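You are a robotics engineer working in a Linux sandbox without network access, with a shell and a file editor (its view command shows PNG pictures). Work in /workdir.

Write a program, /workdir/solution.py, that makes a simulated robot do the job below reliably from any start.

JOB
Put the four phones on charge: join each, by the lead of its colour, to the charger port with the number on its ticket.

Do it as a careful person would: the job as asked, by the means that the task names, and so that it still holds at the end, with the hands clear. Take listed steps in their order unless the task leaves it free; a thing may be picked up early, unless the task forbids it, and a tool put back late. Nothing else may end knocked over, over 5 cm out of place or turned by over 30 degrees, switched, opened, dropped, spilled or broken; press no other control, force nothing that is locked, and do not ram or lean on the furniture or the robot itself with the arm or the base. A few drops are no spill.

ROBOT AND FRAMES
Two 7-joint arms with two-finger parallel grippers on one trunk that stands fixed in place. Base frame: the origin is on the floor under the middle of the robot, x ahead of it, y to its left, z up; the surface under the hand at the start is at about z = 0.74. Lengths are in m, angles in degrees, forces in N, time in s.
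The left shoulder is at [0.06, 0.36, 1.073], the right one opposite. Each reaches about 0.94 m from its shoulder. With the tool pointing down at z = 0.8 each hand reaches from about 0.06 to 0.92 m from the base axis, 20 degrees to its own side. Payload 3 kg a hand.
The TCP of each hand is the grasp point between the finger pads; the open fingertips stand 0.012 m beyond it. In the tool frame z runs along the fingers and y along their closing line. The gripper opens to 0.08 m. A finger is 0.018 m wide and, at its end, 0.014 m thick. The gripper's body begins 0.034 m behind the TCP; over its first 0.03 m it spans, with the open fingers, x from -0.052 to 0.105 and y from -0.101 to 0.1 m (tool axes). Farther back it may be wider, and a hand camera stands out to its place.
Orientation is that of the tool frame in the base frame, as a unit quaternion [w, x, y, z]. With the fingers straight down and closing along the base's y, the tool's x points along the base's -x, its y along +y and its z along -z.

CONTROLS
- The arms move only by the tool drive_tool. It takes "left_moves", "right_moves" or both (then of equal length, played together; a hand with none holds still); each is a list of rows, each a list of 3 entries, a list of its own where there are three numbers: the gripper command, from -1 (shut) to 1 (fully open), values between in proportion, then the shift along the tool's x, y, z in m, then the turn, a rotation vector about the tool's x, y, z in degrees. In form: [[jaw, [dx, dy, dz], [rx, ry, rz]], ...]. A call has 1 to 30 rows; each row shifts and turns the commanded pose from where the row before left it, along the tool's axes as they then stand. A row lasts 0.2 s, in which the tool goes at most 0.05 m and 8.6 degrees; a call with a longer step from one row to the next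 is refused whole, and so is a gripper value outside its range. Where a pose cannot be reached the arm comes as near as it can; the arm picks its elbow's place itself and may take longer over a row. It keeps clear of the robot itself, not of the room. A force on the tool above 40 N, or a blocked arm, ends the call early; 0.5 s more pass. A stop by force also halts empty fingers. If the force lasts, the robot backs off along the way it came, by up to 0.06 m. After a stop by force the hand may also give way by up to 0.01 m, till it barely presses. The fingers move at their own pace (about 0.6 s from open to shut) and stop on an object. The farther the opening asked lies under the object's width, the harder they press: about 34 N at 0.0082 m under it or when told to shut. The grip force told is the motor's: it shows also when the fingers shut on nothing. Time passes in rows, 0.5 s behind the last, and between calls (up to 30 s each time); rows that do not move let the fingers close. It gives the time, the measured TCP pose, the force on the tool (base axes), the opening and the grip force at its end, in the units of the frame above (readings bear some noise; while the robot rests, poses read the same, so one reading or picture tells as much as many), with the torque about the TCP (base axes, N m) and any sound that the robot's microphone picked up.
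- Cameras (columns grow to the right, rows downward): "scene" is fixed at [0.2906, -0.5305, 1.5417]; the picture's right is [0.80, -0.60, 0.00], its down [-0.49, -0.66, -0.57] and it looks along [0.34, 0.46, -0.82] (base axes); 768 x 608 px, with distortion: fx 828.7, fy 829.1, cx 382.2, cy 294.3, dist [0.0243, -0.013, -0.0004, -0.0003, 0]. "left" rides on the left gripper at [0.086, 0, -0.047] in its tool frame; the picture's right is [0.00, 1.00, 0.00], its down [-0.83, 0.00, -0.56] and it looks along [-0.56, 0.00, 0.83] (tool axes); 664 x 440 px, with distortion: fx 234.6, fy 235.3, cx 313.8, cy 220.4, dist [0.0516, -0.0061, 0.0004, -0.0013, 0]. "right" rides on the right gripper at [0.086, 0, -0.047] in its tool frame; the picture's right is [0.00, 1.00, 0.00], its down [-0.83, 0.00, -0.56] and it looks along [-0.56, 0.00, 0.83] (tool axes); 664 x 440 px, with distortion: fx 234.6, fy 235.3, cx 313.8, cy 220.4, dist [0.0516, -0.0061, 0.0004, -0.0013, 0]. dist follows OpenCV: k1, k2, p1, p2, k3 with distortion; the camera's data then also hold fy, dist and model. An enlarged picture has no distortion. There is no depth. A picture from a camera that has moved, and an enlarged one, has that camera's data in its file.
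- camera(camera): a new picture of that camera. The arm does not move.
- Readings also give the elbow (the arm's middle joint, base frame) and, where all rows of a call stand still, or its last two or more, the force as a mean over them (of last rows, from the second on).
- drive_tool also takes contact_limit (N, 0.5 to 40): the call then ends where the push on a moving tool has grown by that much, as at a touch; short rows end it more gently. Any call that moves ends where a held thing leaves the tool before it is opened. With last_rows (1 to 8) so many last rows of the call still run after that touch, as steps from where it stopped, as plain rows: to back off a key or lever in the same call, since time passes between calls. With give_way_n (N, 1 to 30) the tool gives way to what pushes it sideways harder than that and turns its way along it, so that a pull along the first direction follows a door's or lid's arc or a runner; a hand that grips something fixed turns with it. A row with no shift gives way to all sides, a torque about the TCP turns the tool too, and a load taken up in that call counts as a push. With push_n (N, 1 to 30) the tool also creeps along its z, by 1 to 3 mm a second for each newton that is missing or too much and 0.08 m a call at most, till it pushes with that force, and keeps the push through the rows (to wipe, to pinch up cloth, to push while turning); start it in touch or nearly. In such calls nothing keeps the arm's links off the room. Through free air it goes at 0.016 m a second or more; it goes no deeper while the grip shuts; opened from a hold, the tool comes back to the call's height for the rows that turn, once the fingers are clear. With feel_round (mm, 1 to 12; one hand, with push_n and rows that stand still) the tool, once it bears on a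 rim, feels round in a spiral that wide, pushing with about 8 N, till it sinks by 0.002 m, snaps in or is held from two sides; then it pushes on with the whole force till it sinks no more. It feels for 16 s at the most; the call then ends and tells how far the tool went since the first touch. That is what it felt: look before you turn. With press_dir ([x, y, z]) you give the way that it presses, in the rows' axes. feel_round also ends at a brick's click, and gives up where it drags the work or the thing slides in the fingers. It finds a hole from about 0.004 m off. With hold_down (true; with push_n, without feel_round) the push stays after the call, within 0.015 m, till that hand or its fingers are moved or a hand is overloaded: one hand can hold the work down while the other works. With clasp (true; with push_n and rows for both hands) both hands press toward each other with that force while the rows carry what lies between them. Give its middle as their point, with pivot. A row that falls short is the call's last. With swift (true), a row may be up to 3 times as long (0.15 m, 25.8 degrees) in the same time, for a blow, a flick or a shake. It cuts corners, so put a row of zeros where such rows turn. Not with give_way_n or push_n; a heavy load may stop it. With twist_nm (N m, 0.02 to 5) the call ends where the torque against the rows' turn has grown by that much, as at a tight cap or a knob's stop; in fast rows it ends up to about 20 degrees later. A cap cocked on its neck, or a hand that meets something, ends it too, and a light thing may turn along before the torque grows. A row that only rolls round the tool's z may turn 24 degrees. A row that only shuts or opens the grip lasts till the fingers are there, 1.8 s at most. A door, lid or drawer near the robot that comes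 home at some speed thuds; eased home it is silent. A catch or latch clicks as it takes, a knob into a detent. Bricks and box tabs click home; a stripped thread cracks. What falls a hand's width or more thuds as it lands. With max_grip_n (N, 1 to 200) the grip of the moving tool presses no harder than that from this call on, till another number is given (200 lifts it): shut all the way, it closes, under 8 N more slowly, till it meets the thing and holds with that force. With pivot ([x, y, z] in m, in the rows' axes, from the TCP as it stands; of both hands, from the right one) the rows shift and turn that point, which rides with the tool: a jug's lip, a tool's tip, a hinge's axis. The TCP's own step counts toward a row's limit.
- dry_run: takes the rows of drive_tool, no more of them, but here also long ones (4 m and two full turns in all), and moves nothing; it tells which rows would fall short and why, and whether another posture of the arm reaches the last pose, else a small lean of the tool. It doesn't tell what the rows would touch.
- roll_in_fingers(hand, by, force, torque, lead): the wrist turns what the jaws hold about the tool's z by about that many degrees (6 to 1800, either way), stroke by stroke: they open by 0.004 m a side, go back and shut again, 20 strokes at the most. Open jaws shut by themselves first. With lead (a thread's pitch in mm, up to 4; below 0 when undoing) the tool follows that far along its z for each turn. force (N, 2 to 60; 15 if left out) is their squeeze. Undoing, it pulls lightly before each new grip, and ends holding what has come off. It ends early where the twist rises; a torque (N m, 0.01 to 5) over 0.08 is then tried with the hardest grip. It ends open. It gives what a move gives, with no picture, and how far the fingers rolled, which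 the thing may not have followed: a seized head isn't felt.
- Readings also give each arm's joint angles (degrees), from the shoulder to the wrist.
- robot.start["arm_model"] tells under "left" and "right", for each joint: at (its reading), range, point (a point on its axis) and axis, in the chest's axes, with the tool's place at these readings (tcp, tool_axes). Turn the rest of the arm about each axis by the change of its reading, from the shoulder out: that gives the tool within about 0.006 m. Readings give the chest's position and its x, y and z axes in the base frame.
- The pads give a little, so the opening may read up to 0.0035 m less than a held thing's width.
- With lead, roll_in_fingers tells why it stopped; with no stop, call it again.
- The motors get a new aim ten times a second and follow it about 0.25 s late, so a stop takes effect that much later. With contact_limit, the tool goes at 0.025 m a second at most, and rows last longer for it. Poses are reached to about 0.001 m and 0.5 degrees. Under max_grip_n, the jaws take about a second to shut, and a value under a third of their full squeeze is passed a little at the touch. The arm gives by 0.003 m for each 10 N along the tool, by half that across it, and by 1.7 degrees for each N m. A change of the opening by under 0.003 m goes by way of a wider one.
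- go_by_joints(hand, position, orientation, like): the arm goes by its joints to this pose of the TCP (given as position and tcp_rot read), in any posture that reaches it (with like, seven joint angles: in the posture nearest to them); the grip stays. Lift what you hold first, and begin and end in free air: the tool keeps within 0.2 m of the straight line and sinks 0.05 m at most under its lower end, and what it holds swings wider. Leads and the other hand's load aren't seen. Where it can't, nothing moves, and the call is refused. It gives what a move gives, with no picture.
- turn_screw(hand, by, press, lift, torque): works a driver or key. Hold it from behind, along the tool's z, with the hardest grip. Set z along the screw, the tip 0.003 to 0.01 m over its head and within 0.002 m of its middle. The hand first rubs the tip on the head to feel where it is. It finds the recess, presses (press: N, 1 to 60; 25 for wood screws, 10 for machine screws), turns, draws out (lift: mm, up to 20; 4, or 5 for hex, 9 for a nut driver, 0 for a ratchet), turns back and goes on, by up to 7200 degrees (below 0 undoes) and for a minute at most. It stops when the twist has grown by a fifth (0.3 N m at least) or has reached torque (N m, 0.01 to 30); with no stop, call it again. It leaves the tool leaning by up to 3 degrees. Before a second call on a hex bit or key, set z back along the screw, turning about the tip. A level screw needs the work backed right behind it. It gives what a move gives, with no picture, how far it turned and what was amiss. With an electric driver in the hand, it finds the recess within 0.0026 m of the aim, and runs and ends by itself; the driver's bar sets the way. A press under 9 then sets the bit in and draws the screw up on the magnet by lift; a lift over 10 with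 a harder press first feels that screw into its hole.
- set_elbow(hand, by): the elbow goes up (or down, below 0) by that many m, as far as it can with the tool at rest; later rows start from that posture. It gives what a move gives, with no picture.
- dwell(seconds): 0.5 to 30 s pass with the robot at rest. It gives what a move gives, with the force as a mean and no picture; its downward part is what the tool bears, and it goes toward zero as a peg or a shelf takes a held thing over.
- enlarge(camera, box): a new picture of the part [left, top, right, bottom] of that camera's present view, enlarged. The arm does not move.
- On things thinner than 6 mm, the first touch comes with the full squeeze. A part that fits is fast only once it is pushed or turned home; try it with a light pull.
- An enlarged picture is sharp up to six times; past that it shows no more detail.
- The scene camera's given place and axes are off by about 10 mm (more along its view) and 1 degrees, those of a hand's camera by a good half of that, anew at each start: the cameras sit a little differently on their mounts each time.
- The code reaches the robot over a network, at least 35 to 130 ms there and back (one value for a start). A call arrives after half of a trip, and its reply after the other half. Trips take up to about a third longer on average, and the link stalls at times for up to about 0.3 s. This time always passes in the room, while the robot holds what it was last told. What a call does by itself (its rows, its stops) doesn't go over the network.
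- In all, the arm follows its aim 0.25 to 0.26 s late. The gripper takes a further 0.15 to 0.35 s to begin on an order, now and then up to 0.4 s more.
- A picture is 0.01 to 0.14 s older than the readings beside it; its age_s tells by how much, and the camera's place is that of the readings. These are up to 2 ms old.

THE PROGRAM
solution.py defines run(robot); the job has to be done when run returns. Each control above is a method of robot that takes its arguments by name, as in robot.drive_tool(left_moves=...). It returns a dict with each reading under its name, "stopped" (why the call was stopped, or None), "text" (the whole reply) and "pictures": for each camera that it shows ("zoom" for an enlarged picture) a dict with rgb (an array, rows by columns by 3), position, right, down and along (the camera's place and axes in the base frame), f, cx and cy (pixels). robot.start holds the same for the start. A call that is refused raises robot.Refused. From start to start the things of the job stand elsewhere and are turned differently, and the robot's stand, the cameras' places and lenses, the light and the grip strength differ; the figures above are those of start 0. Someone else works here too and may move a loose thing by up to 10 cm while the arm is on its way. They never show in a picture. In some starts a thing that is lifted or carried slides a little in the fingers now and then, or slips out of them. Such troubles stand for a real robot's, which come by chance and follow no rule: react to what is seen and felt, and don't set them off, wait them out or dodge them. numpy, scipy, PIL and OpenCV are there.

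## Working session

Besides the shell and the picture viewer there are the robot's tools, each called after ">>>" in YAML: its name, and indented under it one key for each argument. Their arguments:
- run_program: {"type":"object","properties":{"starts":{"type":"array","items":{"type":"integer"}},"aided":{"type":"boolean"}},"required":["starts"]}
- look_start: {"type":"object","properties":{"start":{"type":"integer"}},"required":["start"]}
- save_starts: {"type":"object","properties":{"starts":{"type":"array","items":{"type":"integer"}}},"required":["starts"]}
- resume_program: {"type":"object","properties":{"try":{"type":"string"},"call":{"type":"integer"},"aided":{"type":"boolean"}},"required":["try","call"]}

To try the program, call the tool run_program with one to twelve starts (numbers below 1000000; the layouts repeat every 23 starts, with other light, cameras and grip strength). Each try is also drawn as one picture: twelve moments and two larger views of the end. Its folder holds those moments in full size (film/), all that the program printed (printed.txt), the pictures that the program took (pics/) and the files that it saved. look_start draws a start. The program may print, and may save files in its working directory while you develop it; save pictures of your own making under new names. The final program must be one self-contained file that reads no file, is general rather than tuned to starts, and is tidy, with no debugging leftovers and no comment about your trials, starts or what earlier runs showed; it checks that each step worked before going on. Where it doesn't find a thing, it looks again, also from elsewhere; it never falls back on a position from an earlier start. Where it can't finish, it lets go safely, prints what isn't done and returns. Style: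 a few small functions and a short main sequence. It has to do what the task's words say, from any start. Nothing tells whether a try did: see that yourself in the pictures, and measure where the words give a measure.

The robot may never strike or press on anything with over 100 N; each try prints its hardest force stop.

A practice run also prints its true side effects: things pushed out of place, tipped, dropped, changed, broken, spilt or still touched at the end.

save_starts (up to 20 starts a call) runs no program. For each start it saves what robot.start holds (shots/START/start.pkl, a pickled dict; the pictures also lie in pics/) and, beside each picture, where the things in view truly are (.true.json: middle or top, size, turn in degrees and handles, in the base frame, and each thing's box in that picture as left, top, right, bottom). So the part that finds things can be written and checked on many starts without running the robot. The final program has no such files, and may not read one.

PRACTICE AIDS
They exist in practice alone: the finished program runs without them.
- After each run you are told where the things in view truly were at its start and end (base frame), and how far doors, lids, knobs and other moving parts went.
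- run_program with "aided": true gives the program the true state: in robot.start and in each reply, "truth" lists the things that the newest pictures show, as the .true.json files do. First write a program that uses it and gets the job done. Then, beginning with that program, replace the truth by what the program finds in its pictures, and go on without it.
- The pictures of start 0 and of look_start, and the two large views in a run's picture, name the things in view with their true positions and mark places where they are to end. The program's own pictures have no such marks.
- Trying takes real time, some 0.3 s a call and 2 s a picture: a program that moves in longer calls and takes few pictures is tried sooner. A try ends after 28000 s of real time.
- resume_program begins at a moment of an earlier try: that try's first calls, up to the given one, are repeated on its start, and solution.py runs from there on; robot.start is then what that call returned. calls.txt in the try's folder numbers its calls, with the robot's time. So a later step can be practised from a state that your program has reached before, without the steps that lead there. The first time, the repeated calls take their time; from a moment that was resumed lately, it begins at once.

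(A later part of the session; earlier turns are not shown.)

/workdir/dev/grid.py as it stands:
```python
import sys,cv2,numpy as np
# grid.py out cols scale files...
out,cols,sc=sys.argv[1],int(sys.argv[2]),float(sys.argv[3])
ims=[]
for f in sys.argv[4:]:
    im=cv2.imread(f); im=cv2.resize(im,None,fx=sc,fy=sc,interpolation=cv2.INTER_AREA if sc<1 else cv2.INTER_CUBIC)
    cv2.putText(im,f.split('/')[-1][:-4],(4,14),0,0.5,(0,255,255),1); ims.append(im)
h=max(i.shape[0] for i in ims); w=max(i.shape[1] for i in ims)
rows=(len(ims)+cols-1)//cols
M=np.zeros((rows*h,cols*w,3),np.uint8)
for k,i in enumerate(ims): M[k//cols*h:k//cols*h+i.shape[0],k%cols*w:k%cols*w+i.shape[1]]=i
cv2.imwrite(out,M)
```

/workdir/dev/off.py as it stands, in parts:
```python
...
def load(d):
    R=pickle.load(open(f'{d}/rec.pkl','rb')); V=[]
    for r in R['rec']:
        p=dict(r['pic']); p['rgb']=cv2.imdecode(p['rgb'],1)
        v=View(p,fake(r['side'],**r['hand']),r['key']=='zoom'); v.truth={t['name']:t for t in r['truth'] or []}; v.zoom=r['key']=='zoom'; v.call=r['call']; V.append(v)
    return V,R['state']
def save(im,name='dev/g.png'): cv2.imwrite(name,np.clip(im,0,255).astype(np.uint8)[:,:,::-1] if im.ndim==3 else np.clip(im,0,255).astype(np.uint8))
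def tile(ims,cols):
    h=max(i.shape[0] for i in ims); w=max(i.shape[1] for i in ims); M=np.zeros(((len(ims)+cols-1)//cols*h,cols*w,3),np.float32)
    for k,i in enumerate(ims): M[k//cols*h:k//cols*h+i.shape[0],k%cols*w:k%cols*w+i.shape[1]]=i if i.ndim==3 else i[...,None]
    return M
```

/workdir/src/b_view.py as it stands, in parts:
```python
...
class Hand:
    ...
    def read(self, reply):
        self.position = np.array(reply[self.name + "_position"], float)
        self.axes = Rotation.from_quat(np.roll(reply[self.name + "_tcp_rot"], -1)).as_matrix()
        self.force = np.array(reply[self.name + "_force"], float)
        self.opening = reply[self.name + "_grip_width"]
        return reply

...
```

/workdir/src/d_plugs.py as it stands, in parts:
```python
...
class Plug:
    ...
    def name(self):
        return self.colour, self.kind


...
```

```bash
cd /workdir && cat src/d_plugs.py
```

```text
# ---------------------------------------------------------------- seeing plugs and leads

@dataclass
class Plug:
    colour: str
    kind: str
    place: np.ndarray  # middle of its body
    yaw: float  # the way its tongue points
    misfit: float = 0.0
    on_edge: bool = False

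    @property
    def name(self):
        return self.colour, self.kind


def plug_shape(kind, on_edge=False):
    """Points on a plug's rounded body and on its sleeve; x points to the tongue."""
    ball = np.array([p for p in product((0, 0.5, 1), repeat=3) if max(p) == 1])
    corner = np.array(BODY[kind]) / 2 + 0.0018 * (ball / np.linalg.norm(ball, axis=1, keepdims=True) - 1)
    body = np.vstack([corner * signs for signs in product((-1, 1), repeat=3)])
    ring = np.array([np.roll(heading(angle), 1) for angle in range(0, 360, 20)])
    rear = np.array([-BODY[kind][0] / 2, 0, 0])
    sleeve = np.vstack([rear + 0.0037 * ring, rear - [BOOT, 0, 0] + 0.0028 * ring])
    return [body[:, [0, 2, 1]] if on_edge else body, sleeve]


def fill_hull(image, pixels):
    cv2.fillConvexPoly(image, cv2.convexHull(np.round(pixels * 16).astype(np.int32)), 1, shift=4)


class Plan:
    """A view redrawn as from straight above, at the level of the leads, with the rack left out."""

    def __init__(self, view, rack, middle, half_size, pixel):
        self.view, self.pixel, self.eye = view, pixel, view.pose()[0]
        shape = tuple(2 * round(half / pixel) + 1 for half in half_size)
        self.origin = np.array([*(middle[:2] - pixel * (np.array(shape) // 2)), view.hand.table + 0.004])
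        points = grid(self.origin, [pixel, 0, 0], [0, pixel, 0], shape)
        clear, *layers = view.sample(points, view.clear, *view.colours.values())
        hidden = np.zeros(shape, np.uint8)
        for d0, d1, l0, l1, top in rack.blocks():
            low = -0.014 + top if d0 < 0 else 0.0
            corners = np.array(list(product((d0 - 0.002, d1), (l0 - 0.002, l1 + 0.002), (low, top + 0.002))))
            fill_hull(hidden, self.pixels(corners @ [rack.inward, rack.left, UP] + [*rack.middle[:2], view.hand.table]))
        self.seen = (clear > 0.99) & (hidden == 0)
        self.colours = {name: layer * self.seen for name, layer in zip(HUES, layers)}
        self.clutter = np.max(list(self.colours.values()), axis=0)

    def pixels(self, points):
        """Column and row at which the points show."""
        rays = points - self.eye
        level = self.eye + rays * (self.origin[2] - self.eye[2]) / np.minimum(rays[..., 2:], -1e-3)
        return (level - self.origin)[..., 1::-1] / self.pixel

    def place(self, row, column):
        return self.origin + self.pixel * np.array([row, column, 0])

    def at(self, layer, points):
        columns, rows = np.moveaxis(np.round(self.pixels(points)).astype(int), -1, 0)
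        return layer[np.clip(rows, 0, layer.shape[0] - 1), np.clip(columns, 0, layer.shape[1] - 1)]


def fit_lying(plan, colour, kind, on_edge=False):
    """The pose near the plan's middle at which a plug's outline best fits the colour."""
    own, others = plan.colours[colour], np.max([v for name, v in plan.colours.items() if name != colour], axis=0)
    missing = np.clip(1 - own - 0.75 * others - 0.5 * ~plan.seen, 0, 1).astype(np.float32)
    centre, half = np.array(own.shape) // 2, round(0.028 / plan.pixel)
    middle = plan.place(*centre) + (BODY[kind][1] / 2 - 0.004) * on_edge * UP
    disc = cv2.getStructuringElement(cv2.MORPH_ELLIPSE, (2 * round(0.0035 / plan.pixel) + 1,) * 2)
    parts = plug_shape(kind, on_edge)
    parts.append(np.array(list(product((-0.02, -0.04), (-0.006, 0.006), (0,)))))  # where the lead leaves

    def attempt(yaw):
        body, sleeve, lead = masks = np.zeros((3, 2 * half + 1, 2 * half + 1), np.float32)
        for mask, part in zip(masks, parts):
            turned = part @ [heading(yaw), heading(yaw + 90), UP]
            fill_hull(mask, plan.pixels(middle + turned) - centre[::-1] + half)
        inside = np.maximum(body, sleeve)
        rim = cv2.dilate(inside, disc) * (1 - inside) * (1 - lead)
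        cost = cv2.matchTemplate(missing, inside, cv2.TM_CCORR) + cv2.matchTemplate(own, rim, cv2.TM_CCORR)
        r, c = np.unravel_index(cost.argmin(), cost.shape)
        place = [*plan.place(r + half, c + half)[:2], middle[2]]
        return Plug(colour, kind, np.array(place), (yaw + 180) % 360 - 180, cost[r, c] / inside.sum(), on_edge)

    rough = min(map(attempt, range(0, 360, 12)), key=lambda plug: plug.misfit)
    return min((attempt(rough.yaw + turn) for turn in np.arange(-7.5, 8, 1.5)), key=lambda plug: plug.misfit)


def thick_spots(plan, colour, count=4):
    """Places where a colour is broader than a lead."""
    size = round(0.009 / plan.pixel)
    thick = cv2.blur(plan.colours[colour], (size, size))
    for _ in range(count):
        r, c = np.unravel_index(cv2.blur(thick, (size, size)).argmax(), thick.shape)
        if thick[r, c] < 0.55:
            return
        yield plan.place(r, c)
        cv2.circle(thick, (int(c), int(r)), round(0.018 / plan.pixel), 0, -1)


def find_plugs(plans, rack, colour):
    """The loose plugs of a lead, by kind; one that doesn't show is left out."""
    kinds = [kind for kind in BODY if (colour, kind) not in rack.seated]
    fits = []
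    for plan in plans:
        for spot in thick_spots(plan, colour):
            nearest = min(np.linalg.norm(spot - other.eye) for other in plans)
            if np.linalg.norm(spot - plan.eye) < nearest + 0.06:
                patch = Plan(plan.view, rack, spot, (0.038, 0.038), 0.001)
                fits.append([fit_lying(patch, colour, kind) for kind in kinds])
    options = [[None] + [fit[k] for fit in fits] for k in range(len(kinds))]

    def cost(choice):
        found = [plug for plug in choice if plug]
        same = len(found) == 2 and np.linalg.norm(found[0].place - found[1].place) < 0.011
        return sum(plug.misfit if plug else 0.55 for plug in choice) + 10 * same

    return {plug.kind: plug for plug in min(product(*options), key=cost) if plug}


def survey(hands, rack, shift=(0.0, 0.0)):
    """Plans of the table in front of the rack, one from each hand; shift is forward and outward."""
    plans = []
    for hand in hands:
        place = rack.middle + (shift[0] - 0.09) * rack.inward + (0.2 + shift[1]) * hand.side * rack.left
        view = hand.look_from([*place[:2], hand.table + 0.19], (rack.yaw, 0, 0))
        plans.append(Plan(view, rack, hand.position + [0.03, 0, 0], (0.2, 0.34), 0.001))
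    return plans


def look_closely(hand, rack, plug):
    """See a plug from straight above; gives its exact pose and a plan of what lies round it."""
    for _ in range(3):
        angles = (rack.yaw, -5, 0)
        above = plug.place + [0.004, 0, 0.155] - tool_axes(*angles) @ [0.086, 0, -0.047]
        view = hand.look_from(above, angles)
        patch = Plan(view, rack, plug.place, (0.045, 0.045), 0.0005)
        fits = [fit_lying(patch, plug.colour, kind, on_edge) for kind, on_edge in product(BODY, (False, True))
                if (plug.colour, kind) not in rack.seated]
        seen = min(fits, key=lambda fit: fit.misfit + 0.06 * fit.on_edge)
        note("close", seen, [round(float(f.misfit), 2) for f in fits], TRUTHOF(seen))
        if seen.misfit > 0.5:
            break
        if np.linalg.norm(seen.place - plug.place) < 0.014:
            return seen, Plan(view, rack, seen.place, (0.13, 0.13), 0.0005)
        plug = seen
    raise Trouble(f"the {plug.kind} {plug.colour} plug is not where it was")


def outside_distance(corners, points):
    """Signed distance of points from the convex hull of corners, in the picture."""
    hull = corners[cv2.convexHull(corners.astype(np.float32), returnPoints=False)[:, 0]]
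    edges = np.roll(hull, -1, axis=0) - hull
    normals = edges[:, ::-1] * [1, -1] / (np.linalg.norm(edges, axis=1, keepdims=True) + 1e-9)
    return (points @ normals.T - (normals * hull).sum(1)).max(1)


def fit_outline(view, colour, kind, pose_of, guesses, spread):
    """Fit a plug's outline to the colour's edge in an enlarged view.

    pose_of gives the plug's place and axes from the numbers sought; spread is how far these may
    stray from the guess. Gives the numbers and the share of the outline that was found.
    """
    mask = (cv2.GaussianBlur(view.colours[colour], (0, 0), 1.0) > 0.6).astype(np.uint8)
    edge = np.argwhere(mask > cv2.erode(mask, cv2.getStructuringElement(cv2.MORPH_CROSS, (3, 3))))[::2, ::-1].astype(float)
    parts = plug_shape(kind)

    def outlines(x):
        place, axes = pose_of(x)
        return [view.pixels(place + part @ axes.T) for part in parts]

    def distances(x, points):
        return np.min([outside_distance(corners, points) for corners in outlines(x)], axis=0) + 0.5

    results = []
    for guess in np.array(guesses, float):
        x = guess
        for gate, scale in ((30, 6), (10, 2), (4, 1)):
            near = edge[np.abs(distances(x, edge)) < gate]
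            x = least_squares(lambda x: np.append(distances(x, near), 2 * (x - guess) / spread), x,
                              loss="cauchy", f_scale=scale, x_scale=spread, max_nfev=25).x
        length = cv2.arcLength(cv2.convexHull(outlines(x)[0].astype(np.float32)), True)
        results.append((2 * np.sum(np.abs(distances(x, edge)) < 1.8) / length, x))
    share, x = max(results, key=lambda result: result[0])
    SHOW(view, outlines(x))
    return x, share


def enlarged_at(hand, place, half_width):
    """An enlarged view round a place."""
    whole = View(hand.robot.start["pictures"][hand.name], hand)
    local = (place - hand.position) @ hand.axes
    start = hand.robot.start
    axes = Rotation.from_quat(np.roll(start[hand.name + "_tcp_rot"], -1))
    column, row = whole.pixels(start[hand.name + "_position"] + axes.apply(local))
    left, top = int(column - half_width), int(min(row - half_width / 1.5, whole.rgb.shape[0] - half_width / 0.75 - 1))
    return hand.look([left, top, left + 2 * half_width, top + int(half_width / 0.75)])
```

```bash
cd /workdir && cat src/e_act.py src/z_main.py dev/hook.py dev/off.py
```

```text
# ---------------------------------------------------------------- handling plugs

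@dataclass
class Grasp:
    position: np.ndarray
    angles: tuple
    opening: float  # of the jaws on the way down
    offset: np.ndarray  # middle of the plug's body in the tool's frame
    square: bool  # the plug is held by its body, tongue ahead, so it can go into a port


def box_points(xs, ys, zs, step=0.01):
    ranges = [np.linspace(low, high, int((high - low) / step) + 2) for low, high in (xs, ys, zs)]
    return np.array(list(product(*ranges)))


HAND_BODY = np.vstack([box_points((-0.021, 0.021), (-0.101, 0.101), (-0.045, -0.036)),
                       box_points((-0.053, -0.03), (-0.02, 0.02), (-0.06, -0.052)),
                       box_points((0.076, 0.108), (-0.014, 0.014), (-0.06, -0.04))])


def hand_is_clear(hand, rack, position, angles, opening):
    """Whether the arm reaches the pose, with hand and fingers clear of the table and the rack."""
    fingers = [box_points((-0.009, 0.009), (-opening / 2 - out, opening / 2 + out), (z, z + 0.001))
               for out, z in ((0.014, 0.011), (0.017, -0.01), (0.026, -0.03))]
    points = position + np.vstack([HAND_BODY, *fingers]) @ tool_axes(*angles).T
    below = rack.height(points, 0.003)
    return (hand.spare_reach(position, angles) > 0.012
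            and np.all(points[:, 2] - hand.table >= np.where(below > 0, below + 0.002, -0.001)))


def wrist_yaw(hand, position, yaw):
    """That direction as the angle to which the wrist can turn, or None."""
    x, y, _ = position - hand.shoulder
    inward = -hand.side * (yaw - np.degrees(np.arctan2(y, x)))
    turn = (inward + 105) % 360 - 105
    return yaw - hand.side * (turn - inward) if turn < 190 else None


def covered(plan, position, yaw, inner, opening):
    """The area of leads and plugs, in square millimetres, that the fingers would meet."""
    strip = box_points((-0.0095, 0.0095), (inner, opening / 2 + 0.015), (0, 0), 0.001)[::2]
    points = np.vstack([strip, strip * [1, -1, 1]]) @ [heading(yaw), heading(yaw + 90), UP]
    return float(np.sum(plan.at(plan.clutter, points + [*position[:2], plan.origin[2]]) > 0.5))


def fingertips_down(hand, spot, angles, gap):
    """The grasp point's place at which the fingertips stand at spot, gap above the table."""
    lowest = 0.009 * abs(np.sin(np.radians(angles[1])))
    return np.array([*spot[:2], hand.table + gap + lowest]) - 0.012 * tool_axes(*angles)[:, 2]


def body_grasps(hand, rack, plug, plan):
    """Ways to take a plug by its body, each with its cost."""
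    width = BODY[plug.kind][2 if plug.on_edge else 1]
    for turn, pitch, back in product((0, 12, -12, 24, -24, 180, 165, 195), (PITCH, 18, 2), (0.003, 0, 0.007, 0.011)):
        spot = plug.place - back * heading(plug.yaw)
        yaw = wrist_yaw(hand, spot, plug.yaw + turn)
        if yaw is None:
            continue
        angles, skew = (yaw, pitch, 0), abs(np.sin(np.radians(turn)))
        opening = width + 0.008 + 0.03 * skew
        position = fingertips_down(hand, spot, angles, 0.0008)
        if hand_is_clear(hand, rack, position, angles, opening):
            clutter = covered(plan, spot, yaw, width / 2 + 0.002 + 0.014 * skew, opening)
            square = abs(turn) < 90 and not plug.on_edge
            cost = 20 * skew + 25 * (not square) + abs(pitch - PITCH) / 4 + 500 * abs(back - 0.003) + clutter / 2
            yield cost, Grasp(position, angles, opening, (plug.place - position) @ tool_axes(*angles), square)


def pick_up(hand, grasp):
    above = np.array([*grasp.position[:2], hand.table + CARRY_HEIGHT])
    hand.jaw = grasp.opening / 0.04 - 1
    hand.move(above, grasp.angles)
    for height, tolerance in ((0.02, 0.0015), (0.003, 0.0008)):
        if hand.move(grasp.position + height * UP, step=0.02)["stopped"]:
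            break
        hand.settle(grasp.position + height * UP, tolerance)
    else:
        hand.move(grasp.position)
        note("down", (hand.position - grasp.position) * 1000, hand.force)
        hand.grip(0)
        note("gripped", hand.opening, hand.force)
    hand.move(above, step=0.015)
    if hand.jaw > -1 or hand.opening < 0.002:
        raise Trouble("the fingers got no hold")


def carry(hand, rack, position, angles):
    """Take what is held to a place in front of the rack, going round the rack's ends."""
    lane = hand.position - max(0.0, rack.local(hand.position)[0] + 0.07) * rack.inward
    for goal, turn in ((lane, None), (position, angles)):
        if np.linalg.norm(goal - hand.position) > 0.01 or turn:
            if hand.move(goal, turn, step=0.02)["stopped"] or hand.opening < 0.002:
                raise Trouble("the plug was lost or caught on the way")


def measure_hold(hand, rack, plug, port, offset, lean):
    """How the plug sits in the fingers: its middle in the tool's frame, the pitch and the yaw that set it straight."""
    for aside in (0, 0.02, -0.02):
        angles = (rack.yaw, -12, 0)
        place = port - 0.08 * rack.inward + aside * rack.left + 0.05 * UP
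        carry(hand, rack, hand.within_reach(place, angles), angles)
        view = enlarged_at(hand, hand.position + hand.axes @ offset, 66)

        def pose_of(x):
            return hand.position + hand.axes @ x[:3], hand.axes @ tool_axes(x[4], x[3]).T

        guesses = [[offset[0] + slide, 0, offset[2], lean, 0] for slide in (0, 0.004, -0.004)]
        x, share = fit_outline(view, plug.colour, plug.kind, pose_of, guesses, np.array([0.003, 0.001, 0.003, 8, 2]))
        note("hold", x[:3] * 1000, x[3:], share, "from", offset * 1000, lean, HELDTRUTH(hand, plug))
        if share > 0.5:
            return x[:3], x[3], x[4]
    return None


def push_home(hand, rack, plug, port, hold, aim):
    """Line the plug up with the port, aim to one side of it, and push; whether it snapped in."""
    offset, lean, skew = hold
    angles = (rack.yaw + skew, lean, 0)
    home = port - BODY[plug.kind][0] / 2 * rack.inward - tool_axes(*angles) @ offset
    ready = home - (TONGUE[plug.kind] + 0.004) * rack.inward + aim[0] * rack.left + aim[1] * UP
    carry(hand, rack, ready + 0.04 * UP - 0.002 * rack.inward, angles)
    hand.settle(ready + 0.04 * UP - 0.002 * rack.inward, 0.002)
    hand.move(ready, step=0.015)
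    hand.settle(ready, 0.0006)
    before = hand.position - home
    reply = hand.move(hand.position + (TONGUE[plug.kind] + 0.013) * rack.inward, step=0.002, contact_limit=18)
    short = (home - hand.position) @ rack.inward
    note("push", before * 1000, (hand.position - home) * 1000, "snap" in reply["text"], hand.force)
    if "snap" in reply["text"] and short < 0.003:
        return True
    hand.move(ready, step=0.005)
    hand.move(ready + 0.04 * UP, step=0.015)
    return False


def let_go(hand):
    hand.grip(hand.opening + 0.007)
    hand.move(np.array([*hand.position[:2], hand.table + CARRY_HEIGHT]), step=0.012)


def insert(hand, rack, plug, grasp):
    """Put the held plug into its port; whether that worked. If not, it is still held."""
    port = rack.port(*plug.name, hand)
    hold = grasp.offset, grasp.angles[1], 0
    for aim in ((0, 0.0007), (0, 0.0015), (0.0017, 0.0007), (-0.0017, 0.0007), (0, -0.001)):
        hold = measure_hold(hand, rack, plug, port, *hold[:2])
        if hold is None or not -4 < hold[1] < 24 or abs(hold[2]) > 6 or hold[0][0] > 0.002:
            return False
        if push_home(hand, rack, plug, port, hold, aim):
            rack.seated.add(plug.name)
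            let_go(hand)
            return True
    return False


def free_spot(hand, taker, rack, plans, plug, partner):
    """A bare place to lay a plug, tongue toward the rack, from where the taker can get it."""
    rooms = [cv2.distanceTransform(((plan.clutter < 0.5) & plan.seen).astype(np.uint8), cv2.DIST_L2, 3) * plan.pixel
             for plan in plans]
    outline = box_points((-0.022, 0.014), (-0.018, 0.018), (0, 0), 0.006)
    spots = []
    for depth, left in product(np.arange(-0.15, -0.055, 0.01), np.arange(-0.36, 0.36, 0.01)):
        spot = rack.middle + depth * rack.inward + left * rack.left
        spot[2] = hand.table + 0.004
        k = np.argmin([np.linalg.norm(plan.eye - spot) for plan in plans])
        room = plans[k].at(rooms[k], spot + outline @ [rack.inward, rack.left, UP]).min()
        stretch = max(0.0, np.linalg.norm(spot - partner) - 0.23)
        way = np.linalg.norm(spot - plug.place) + np.linalg.norm(spot - rack.port(*plug.name))
        spots.append((-min(room, 0.012) + 0.02 * way + 0.5 * stretch + 0.02 * abs(depth + 0.09), spot))
    for _, spot in sorted(spots, key=lambda item: item[0]):
        angles = (rack.yaw, PITCH, 0)
        position = fingertips_down(hand, spot, angles, 0.001)
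        if all(hand_is_clear(h, rack, position, angles, 0.03) and h.spare_reach(position, angles) > 0.04 for h in (hand, taker)):
            return spot
    raise Trouble("there is no room to lay the plug down")


def lay_down(hand, rack, spot, grasp, plug):
    """Lay the held plug at spot with its tongue toward the rack."""
    yaw = rack.yaw + np.clip((grasp.angles[0] - plug.yaw + 180) % 360 - 180, -70, 70) * (not grasp.square)
    angles = (yaw, grasp.angles[1], 0)
    position = fingertips_down(hand, spot, angles, 0.002)
    carry(hand, rack, np.array([*position[:2], hand.table + CARRY_HEIGHT]), angles)
    hand.move(position + 0.006 * UP, step=0.015)
    hand.move(position, step=0.002, contact_limit=6)
    let_go(hand)


# ---------------------------------------------------------------- the job

def hand_for(hands, rack, name):
    """The hand that reaches a plug's port with most to spare."""
    return max(hands, key=lambda hand: hand.spare_reach(rack.port(*name), (rack.yaw, PITCH, 0)))


def reaches(hand, rack, plug):
    return hand.spare_reach(plug.place + 0.01 * UP, (plug.yaw, PITCH, 0)) > 0.025


def work_on(hands, rack, name):
    """Bring one plug a step on: into its port, or to where it can be taken better."""
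    plans = survey(hands, rack)
    plugs = find_plugs(plans, rack, name[0])
    note("== survey", name, [(p.kind, p.place, p.yaw, round(float(p.misfit), 2)) for p in plugs.values()])
    if name[1] not in plugs:
        raise Trouble(f"the {name[1]} {name[0]} plug is not to be seen")
    plug, taker = plugs[name[1]], hand_for(hands, rack, name)
    hand = taker if reaches(taker, rack, plug) else max(hands, key=lambda h: h.spare_reach(plug.place, (plug.yaw, PITCH, 0)))
    hands[hand is hands[0]].park()
    plug, plan = look_closely(hand, rack, plug)
    cost, grasp = min(body_grasps(hand, rack, plug, plan), key=lambda option: option[0], default=(None, None))
    note("grasp", hand.name, cost, grasp)
    if grasp is None:
        raise Trouble("no grasp")
    pick_up(hand, grasp)
    width = BODY[plug.kind][1]
    if hand is hand_for(hands, rack, plug.name) and grasp.square and abs(hand.opening - width + 0.0006) < 0.0015:
        if insert(hand, rack, plug, grasp):
            return
    other = "wide" if plug.kind == "narrow" else "narrow"
    partner = plugs[other].place if other in plugs else rack.port(plug.colour, other)
    spot = free_spot(hand, hand_for(hands, rack, plug.name), rack, plans, plug, partner)
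    note("lay", spot)
    lay_down(hand, rack, spot, grasp, plug)


def run(robot):
    hands = [Hand(robot, "left"), Hand(robot, "right")]
    rack = study_rack(hands, 0)
    _STATE["rack"] = dict(rack.__dict__); _STATE["ports"] = [h.ports for h in hands]
    for name in product(("red", "green", "yellow", "blue"), BODY):
        for _ in range(4):
            if name in rack.seated:
                break
            try:
                work_on(hands, rack, name)
            except Trouble as trouble:
                note("TROUBLE", trouble)
                for hand in hands:
                    if hand.jaw == -1:
                        let_go(hand)
    survey(hands, rack)
    note("END", len(rack.seated), set(product(HUES, BODY)) - rack.seated)
    for hand in hands:
        hand.park()
import pickle as _pk, os as _os, traceback as _tb
np.set_printoptions(suppress=True, precision=4, linewidth=200)
_LOG = [None]; _REC = []; _CLOCK = [0, 0]
def _fmt(a):
    if isinstance(a, (float, np.floating)): return f'{a:.4g}'
    if isinstance(a, dict): return '{' + ', '.join(f'{k}: {_fmt(v)}' for k, v in a.items()) + '}'
    return ' '.join(str(a).split())
def note(*a):
    if _LOG[0]: _LOG[0].write(f'[{_CLOCK[1]} {_CLOCK[0]:.0f}s p{len(_REC)}] ' + ' '.join(_fmt(x) for x in a) + '\n')
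    else: print(*[_fmt(x) for x in a])
TRUTH = {}
class _Spy:
    def __init__(s, r): s.r = r; s.start = r.start; s.Refused = r.Refused
    def __getattr__(s, n):
        def f(**kw):
            r = getattr(s.r, n)(**kw); _CLOCK[0] = r.get('clock', _CLOCK[0]); _CLOCK[1] += 1
            for t in r.get('truth', []) or []: TRUTH[t['name']] = t
            for k, p in (r.get('pictures') or {}).items():
                h = _HANDS.get(kw.get('camera'))
                _REC.append(dict(pic=dict(p, rgb=cv2.imencode('.png', p['rgb'])[1]), key=k, side=kw.get('camera'), truth=r.get('truth'), call=_CLOCK[1],
                                 hand=h and {a: getattr(h, a) for a in ('mount', 'grey', 'table', 'position', 'axes', 'opening', 'angles')}))
            if r.get('stopped') and 'as much as was asked' not in r['stopped']: note('STOPPED', r['stopped'])
            heard = [l for l in r.get('text', '').split('\n') if l.startswith('heard') or 'short' in l or 'reach' in l]
            if heard and heard != ['heard: snap']: note('TEXT', heard)
            return r
        return f
_HANDS = {}; _STATE = {}
_hinit = Hand.__init__
def _hi(s, robot, name): _hinit(s, robot, name); _HANDS[name] = s
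Hand.__init__ = _hi
_run = run
def run(robot):
    _LOG[0] = open('log.txt', 'w', buffering=1)
    try: _run(_Spy(robot))
    except Exception: note('CRASH', _tb.format_exc()); raise
    finally: _pk.dump(dict(rec=_REC, state=_STATE), open('rec.pkl', 'wb'))
def TRUTHOF(p):
    t = TRUTH.get(f'{p.kind} {p.colour} plug')
    return t and ('TRUE', (np.array(t['centre']) - p.place) * 1000, (t['yaw'] + 90 - p.yaw + 180) % 360 - 180, t['tilt'], t['foot_top_z'])
def HELDTRUTH(h, p):
    t = TRUTH.get(f'{p.kind} {p.colour} plug')
    return t and ('TRUE', (np.array(t['centre']) - h.position) @ h.axes * 1000, t['tilt'], t['yaw'] + 90)
def SHOW(view, outs):
    im = view.rgb.astype(np.uint8).copy()
    for P in outs: cv2.polylines(im, [(cv2.convexHull(P.astype(np.float32)) * 16).astype(np.int32)], True, (255, 255, 255), 1, 8, 4)
    if _LOG[0]: cv2.imwrite(f'fit_{len(_REC):03d}.jpg', im[:, :, ::-1])
    else: SHOWN.append(im)
SHOWN = []
import glob,pickle,types,sys,json
exec(''.join(open(f).read() for f in sorted(glob.glob('/workdir/src/*.py')))+open('/workdir/dev/hook.py').read())
def fake(side,**k):
    h=Hand.__new__(Hand); h.name=side; h.side=1 if side=='left' else -1; h.shoulder=np.array([0.06,0.36*h.side,1.073]); h.__dict__.update(k); return h
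def load(d):
    R=pickle.load(open(f'{d}/rec.pkl','rb')); V=[]
    for r in R['rec']:
        p=dict(r['pic']); p['rgb']=cv2.imdecode(p['rgb'],1)
        v=View(p,fake(r['side'],**r['hand']),r['key']=='zoom'); v.truth={t['name']:t for t in r['truth'] or []}; v.zoom=r['key']=='zoom'; v.call=r['call']; V.append(v)
    return V,R['state']
def save(im,name='dev/g.png'): cv2.imwrite(name,np.clip(im,0,255).astype(np.uint8)[:,:,::-1] if im.ndim==3 else np.clip(im,0,255).astype(np.uint8))
def tile(ims,cols):
    h=max(i.shape[0] for i in ims); w=max(i.shape[1] for i in ims); M=np.zeros(((len(ims)+cols-1)//cols*h,cols*w,3),np.float32)
    for k,i in enumerate(ims): M[k//cols*h:k//cols*h+i.shape[0],k%cols*w:k%cols*w+i.shape[1]]=i if i.ndim==3 else i[...,None]
    return M
```

```bash
cd /workdir && ls runs/011_start0 runs/011_start0/film | head -70; sed -E 's/array//g; s/np.float(32|64)//g; s/([0-9]\.[0-9]{3})[0-9]+/\1/g' runs/011_start0/log.txt | grep -E "hold|push" | cut -c1-230; python dev/grid.py dev/g.png 5 0.6 runs/011_start0/fit_*.jpg
```

```text
runs/011_start0:
calls.txt
film
film.png
fit_025.jpg
fit_029.jpg
fit_033.jpg
fit_037.jpg
fit_041.jpg
fit_045.jpg
fit_049.jpg
fit_056.jpg
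fit_060.jpg
fit_067.jpg
fit_068.jpg
fit_069.jpg
fit_073.jpg
fit_074.jpg
fit_075.jpg
fit_079.jpg
fit_080.jpg
log.txt
pics
printed.txt
rec.pkl
solution.py

runs/011_start0/film:
00_0s.png
01_23s.png
02_61s.png
03_95s.png
04_127s.png
05_160s.png
06_222s.png
07_278s.png
08_344s.png
09_427s.png
10_591s.png
11_677s.png
[101 153s p25] hold [-4.048 -0.105 11.926] [29.172 2.813] 0.523 from [-2.982 0. 12.528] 18 ('TRUE', ([-4.447, 0.3 , 10.298]), 53, -1.0)
[126 190s p29] hold [-12.141 0.1 12.764] [8.156 1.644] 0.778 from [-7.027 -1.455 11.576] 10 ('TRUE', ([-9.593, 0.083, 11.055]), 68, -1.0)
[133 200s p29] push [-13.274 0.127 0.145] [ 2.925 -0.072 0.045] True [-1.1 0.1 -0.4]
[155 230s p33] hold [ 2.988 0.383 10.069] [12.429 -0.739] 0.736 from [-0.284 -0. 10.387] 10 ('TRUE', ([ 1.868, -0.137, 12.548]), 68, 0.0)
[179 262s p37] hold [-6.531 -0.526 12.822] [9.407 0.375] 0.858 from [-3.238 0. 10.908] 10 ('TRUE', ([-1.806 , -0.453, 11.066]), 68, 0.0)
[183 270s p37] push [-10.837 -0.371 0.229] [ 4.862 -0.371 -0.870] True [-15.5 0.9 0.3]
[204 299s p41] hold [-3.811 0.372 12.500] [12.068 -1.037] 0.648 from [-3.238 0. 10.908] 10 ('TRUE', ([-2.268, -0.362 , 10.148]), 68, 1.0)
[208 306s p41] push [-13.125 -0.121 0.881] [ 2.774 0.378 -0.618] True [-1.7 0.2 -1.2]
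[229 336s p45] hold [-5.309 0.405 13.738] [17.963 -0.299] 0.633 from [-2.982 0. 12.528] 18 ('TRUE', ([-1.653, -0.321, 11.098]), 60, 0.0)
[234 344s p45] push [-10.774 -0.586 0.525] [ 3.625 0.013 -0.174] True [-3.5 2. -0.8]
[255 373s p49] hold [-1.917 0.540 13.373] [13.313 -1.557] 0.588 from [-0.284 0. 10.387] 10 ('TRUE', ([-0.463, 0.407 , 12.683]), 67, 1.0)
[258 381s p49] push [-13.141 0.354 1.157] [2.658 0.554 0.257] True [-3.5 0.5 -0.3]
[301 448s p56] hold [-6.764 -0.441 13.452] [ 8.971 -0.413] 0.864 from [-3.238 -0. 10.908] 10 ('TRUE', ([-2.346, -0.3 , 11.462]), 68, 0.0)
[307 457s p56] push [-10.788 -0.566 0.273] [ 4.311 -0.566 -0.926] True [-14.1 1.8 0.8]
[330 490s p60] hold [-6.545 -0.520 13.151] [ 8.751 -0.491 ] 0.768 from [-3.238 0. 10.908] 10 ('TRUE', ([-3.083, -0.002, 11.922]), 68, 0.0)
[336 499s p60] push [-13.421 0.092 0.851] [ 3.878 -0.407 -0.648] True [-0.9 1.1 -0.6]
[380 561s p67] hold [-20.343 -0.180 19.598] [-5.192 -0.204] 0.424 from [-6.582 -2.847 11.498] 10 ('TRUE', ([-8.884, -0.216, 7.218]), 71, 1.0)
[383 564s p68] hold [-6.228 0.552 8.879] [16.789 -2.02 ] 0.382 from [-6.582 -2.847 11.498] 10 ('TRUE', ([-9.205, 0.283, 7.764]), 71, 1.0)
[386 568s p69] hold [-7.885 0.206 8.066] [-78.655 -0.940] 0.434 from [-6.582 -2.847 11.498] 10 ('TRUE', ([-8.77 , -0.436, 7.141]), 71, 1.0)
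[411 610s p73] hold [-8.710 0.123 10.569] [16.124 -0.842] 0.453 from [-6.582 -2.847 11.498] 10 ('TRUE', ([-8.180, -0.3 , 6.869]), 70, 1.0)
[414 612s p74] hold [-5.648 0.713 8.611] [15.671 -1.552] 0.389 from [-6.582 -2.847 11.498] 10 ('TRUE', ([-7.998, 0.016, 6.895 ]), 70, 1.0)
[417 615s p75] hold [-22.048 0.091 20.762] [-6.580 1.393] 0.478 from [-6.582 -2.847 11.498] 10 ('TRUE', ([-8.436, 0.133, 7.517]), 70, 1.0)
[442 651s p79] hold [-0.523 0.254 8.514] [11.319 -2.007] 0.497 from [-0.284 -0. 10.387] 10 ('TRUE', ([-0.158, 0.267 , 8.648]), 66, 0.0)
[445 654s p80] hold [-0.595 0.161 9.624] [17.670 -1.357] 0.544 from [-0.284 -0. 10.387] 10 ('TRUE', ([-0.071, -0.006, 8.472 ]), 65, -1.0)
[449 661s p80] push [-11.263 0.363 0.288] [ 0.036 0.063 -0.711] True [-3.3 0.5 0.8]
```

View /workdir/dev/g.png

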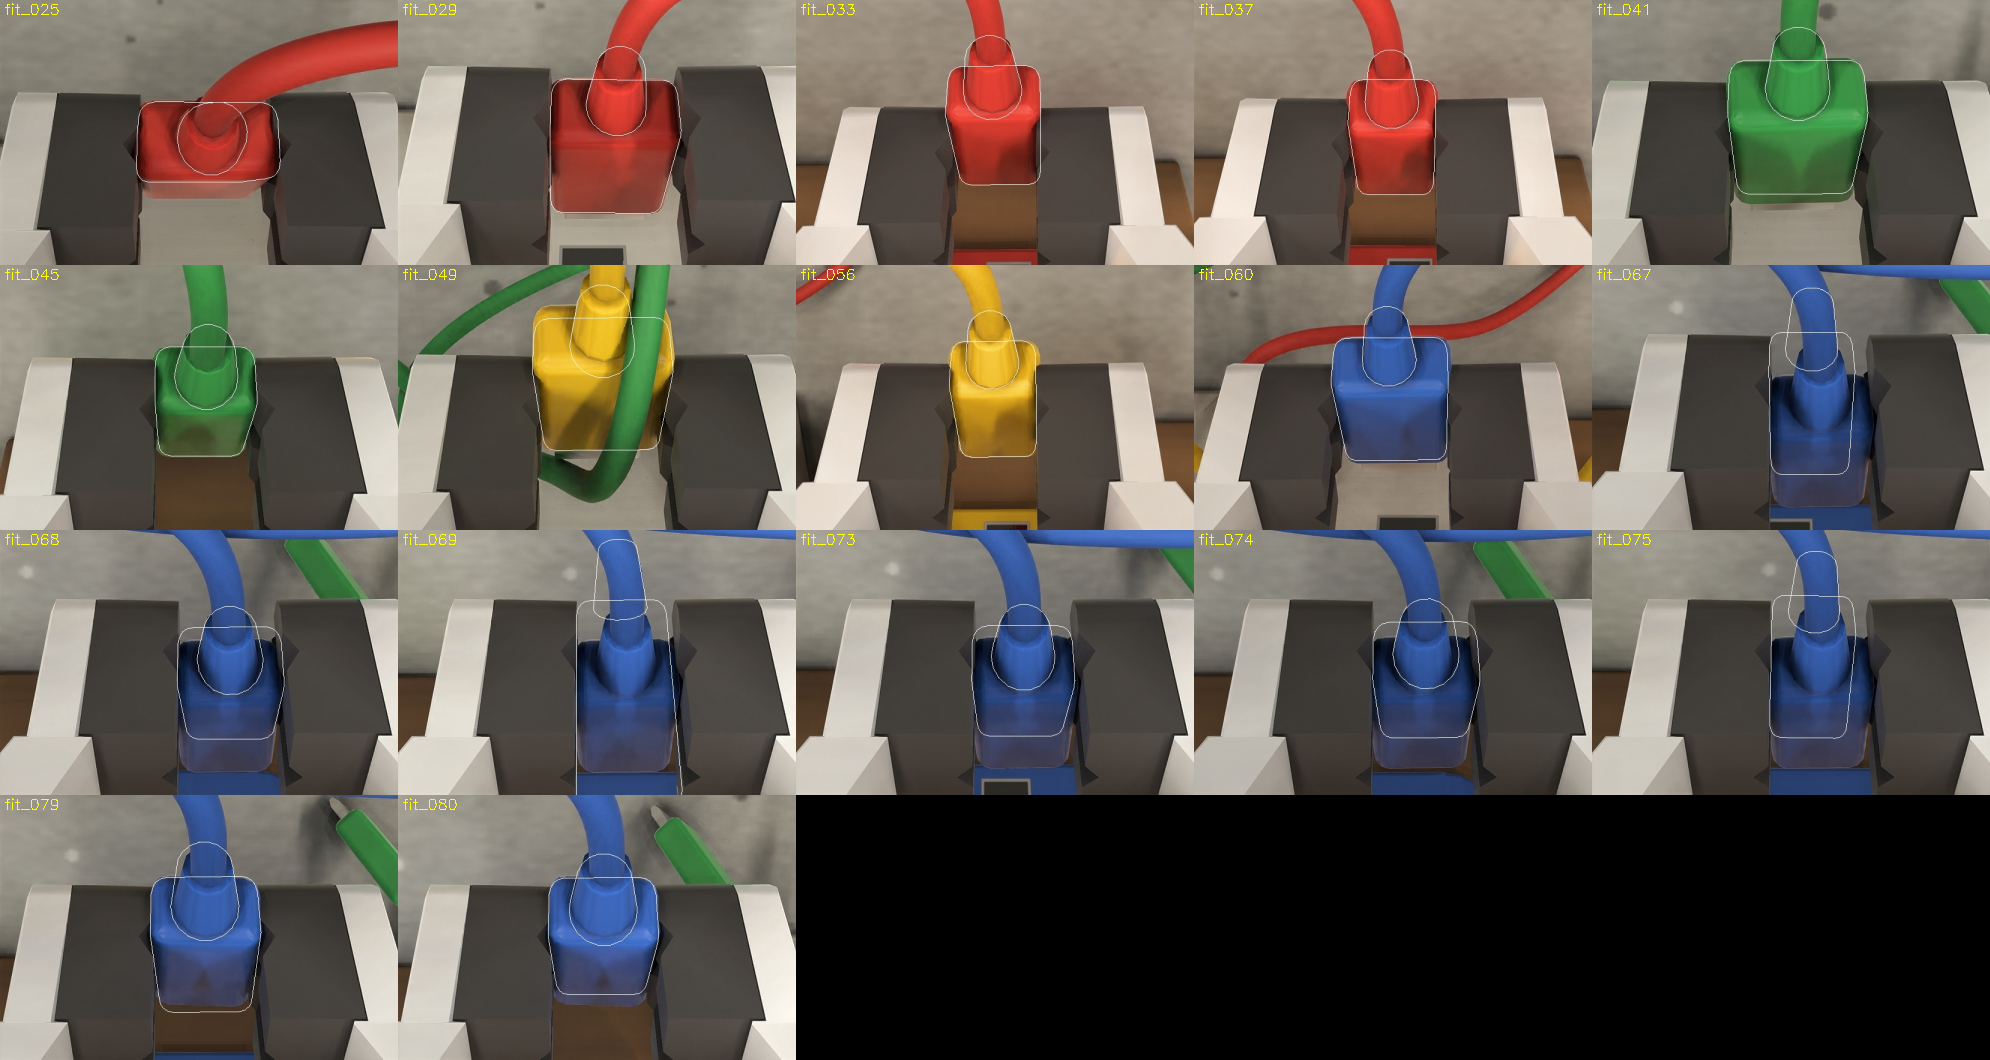

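View /workdir/runs/011_start0/film.png

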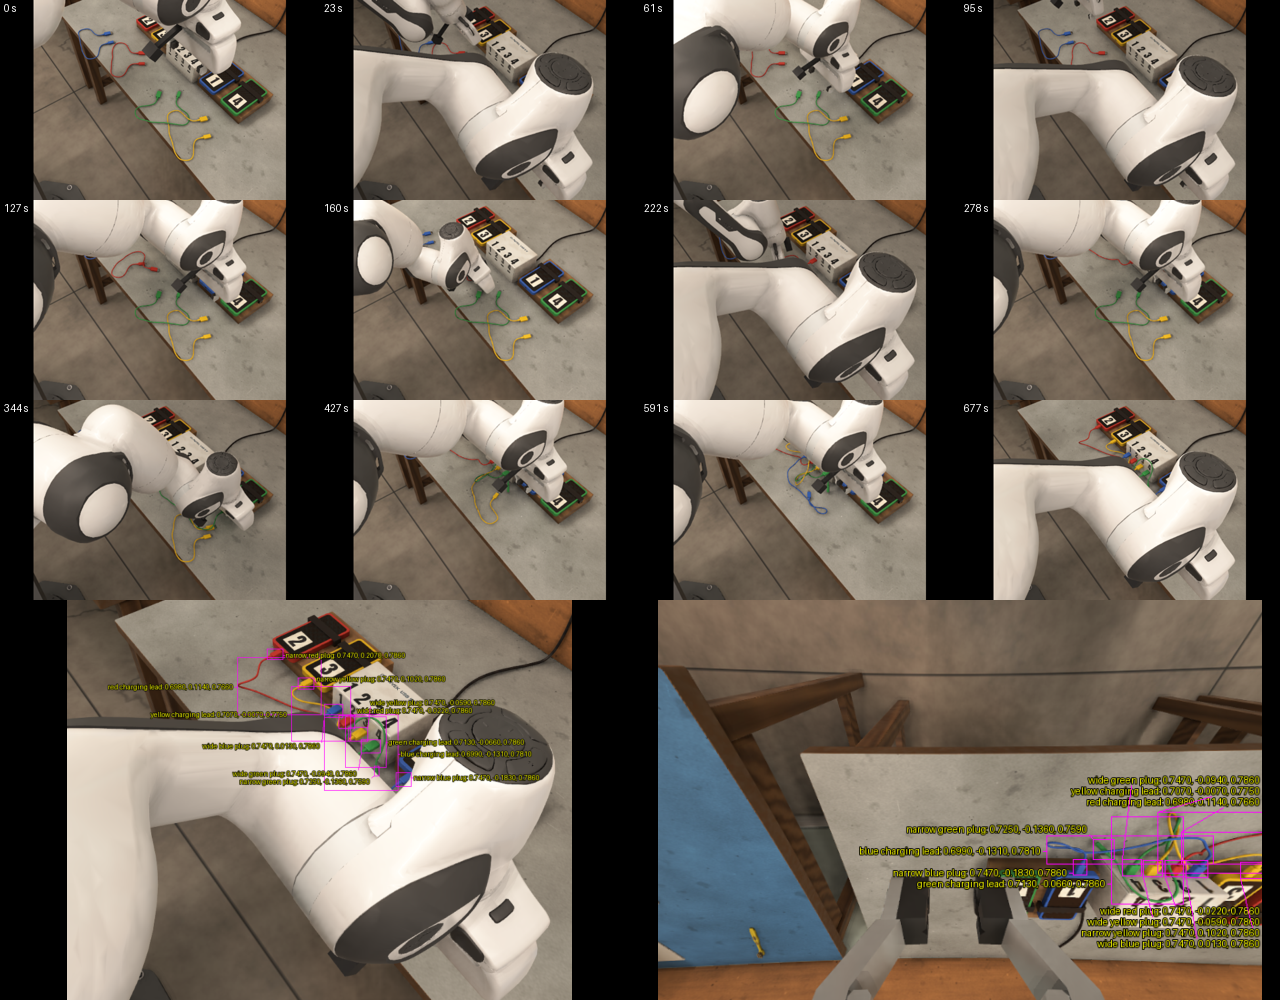

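```bash
cd /workdir && cat > dev/t1.py <<'E'
exec(open('dev/off.py').read())
V,S=load('runs/011_start0')
print([(i,v.hand.name[0],'z' if v.zoom else '') for i,v in enumerate(V)][18:])
ims=[V[i].rgb[::-1,::-1] for i in (21,22,23,45,46,47,79,80,81)]
save(tile(ims,3),'dev/g2.png')
E
python dev/t1.py
```

```text
[(18, 'l', ''), (19, 'r', ''), (20, 'l', ''), (21, 'l', ''), (22, 'r', ''), (23, 'r', ''), (24, 'r', 'z'), (25, 'l', ''), (26, 'r', ''), (27, 'r', ''), (28, 'r', 'z'), (29, 'l', ''), (30, 'r', ''), (31, 'l', ''), (32, 'l', 'z'), (33, 'l', ''), (34, 'r', ''), (35, 'l', ''), (36, 'l', 'z'), (37, 'l', ''), (38, 'r', ''), (39, 'r', ''), (40, 'r', 'z'), (41, 'l', ''), (42, 'r', ''), (43, 'r', ''), (44, 'r', 'z'), (45, 'l', ''), (46, 'r', ''), (47, 'r', ''), (48, 'r', 'z'), (49, 'l', ''), (50, 'r', ''), (51, 'r', ''), (52, 'l', ''), (53, 'r', ''), (54, 'l', ''), (55, 'l', 'z'), (56, 'l', ''), (57, 'r', ''), (58, 'l', ''), (59, 'l', 'z'), (60, 'l', ''), (61, 'r', ''), (62, 'l', ''), (63, 'l', ''), (64, 'r', ''), (65, 'r', ''), (66, 'r', 'z'), (67, 'r', 'z'), (68, 'r', 'z'), (69, 'l', ''), (70, 'r', ''), (71, 'r', ''), (72, 'r', 'z'), (73, 'r', 'z'), (74, 'r', 'z'), (75, 'l', ''), (76, 'r', ''), (77, 'r', ''), (78, 'r', 'z'), (79, 'r', 'z'), (80, 'l', ''), (81, 'r', '')]
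```

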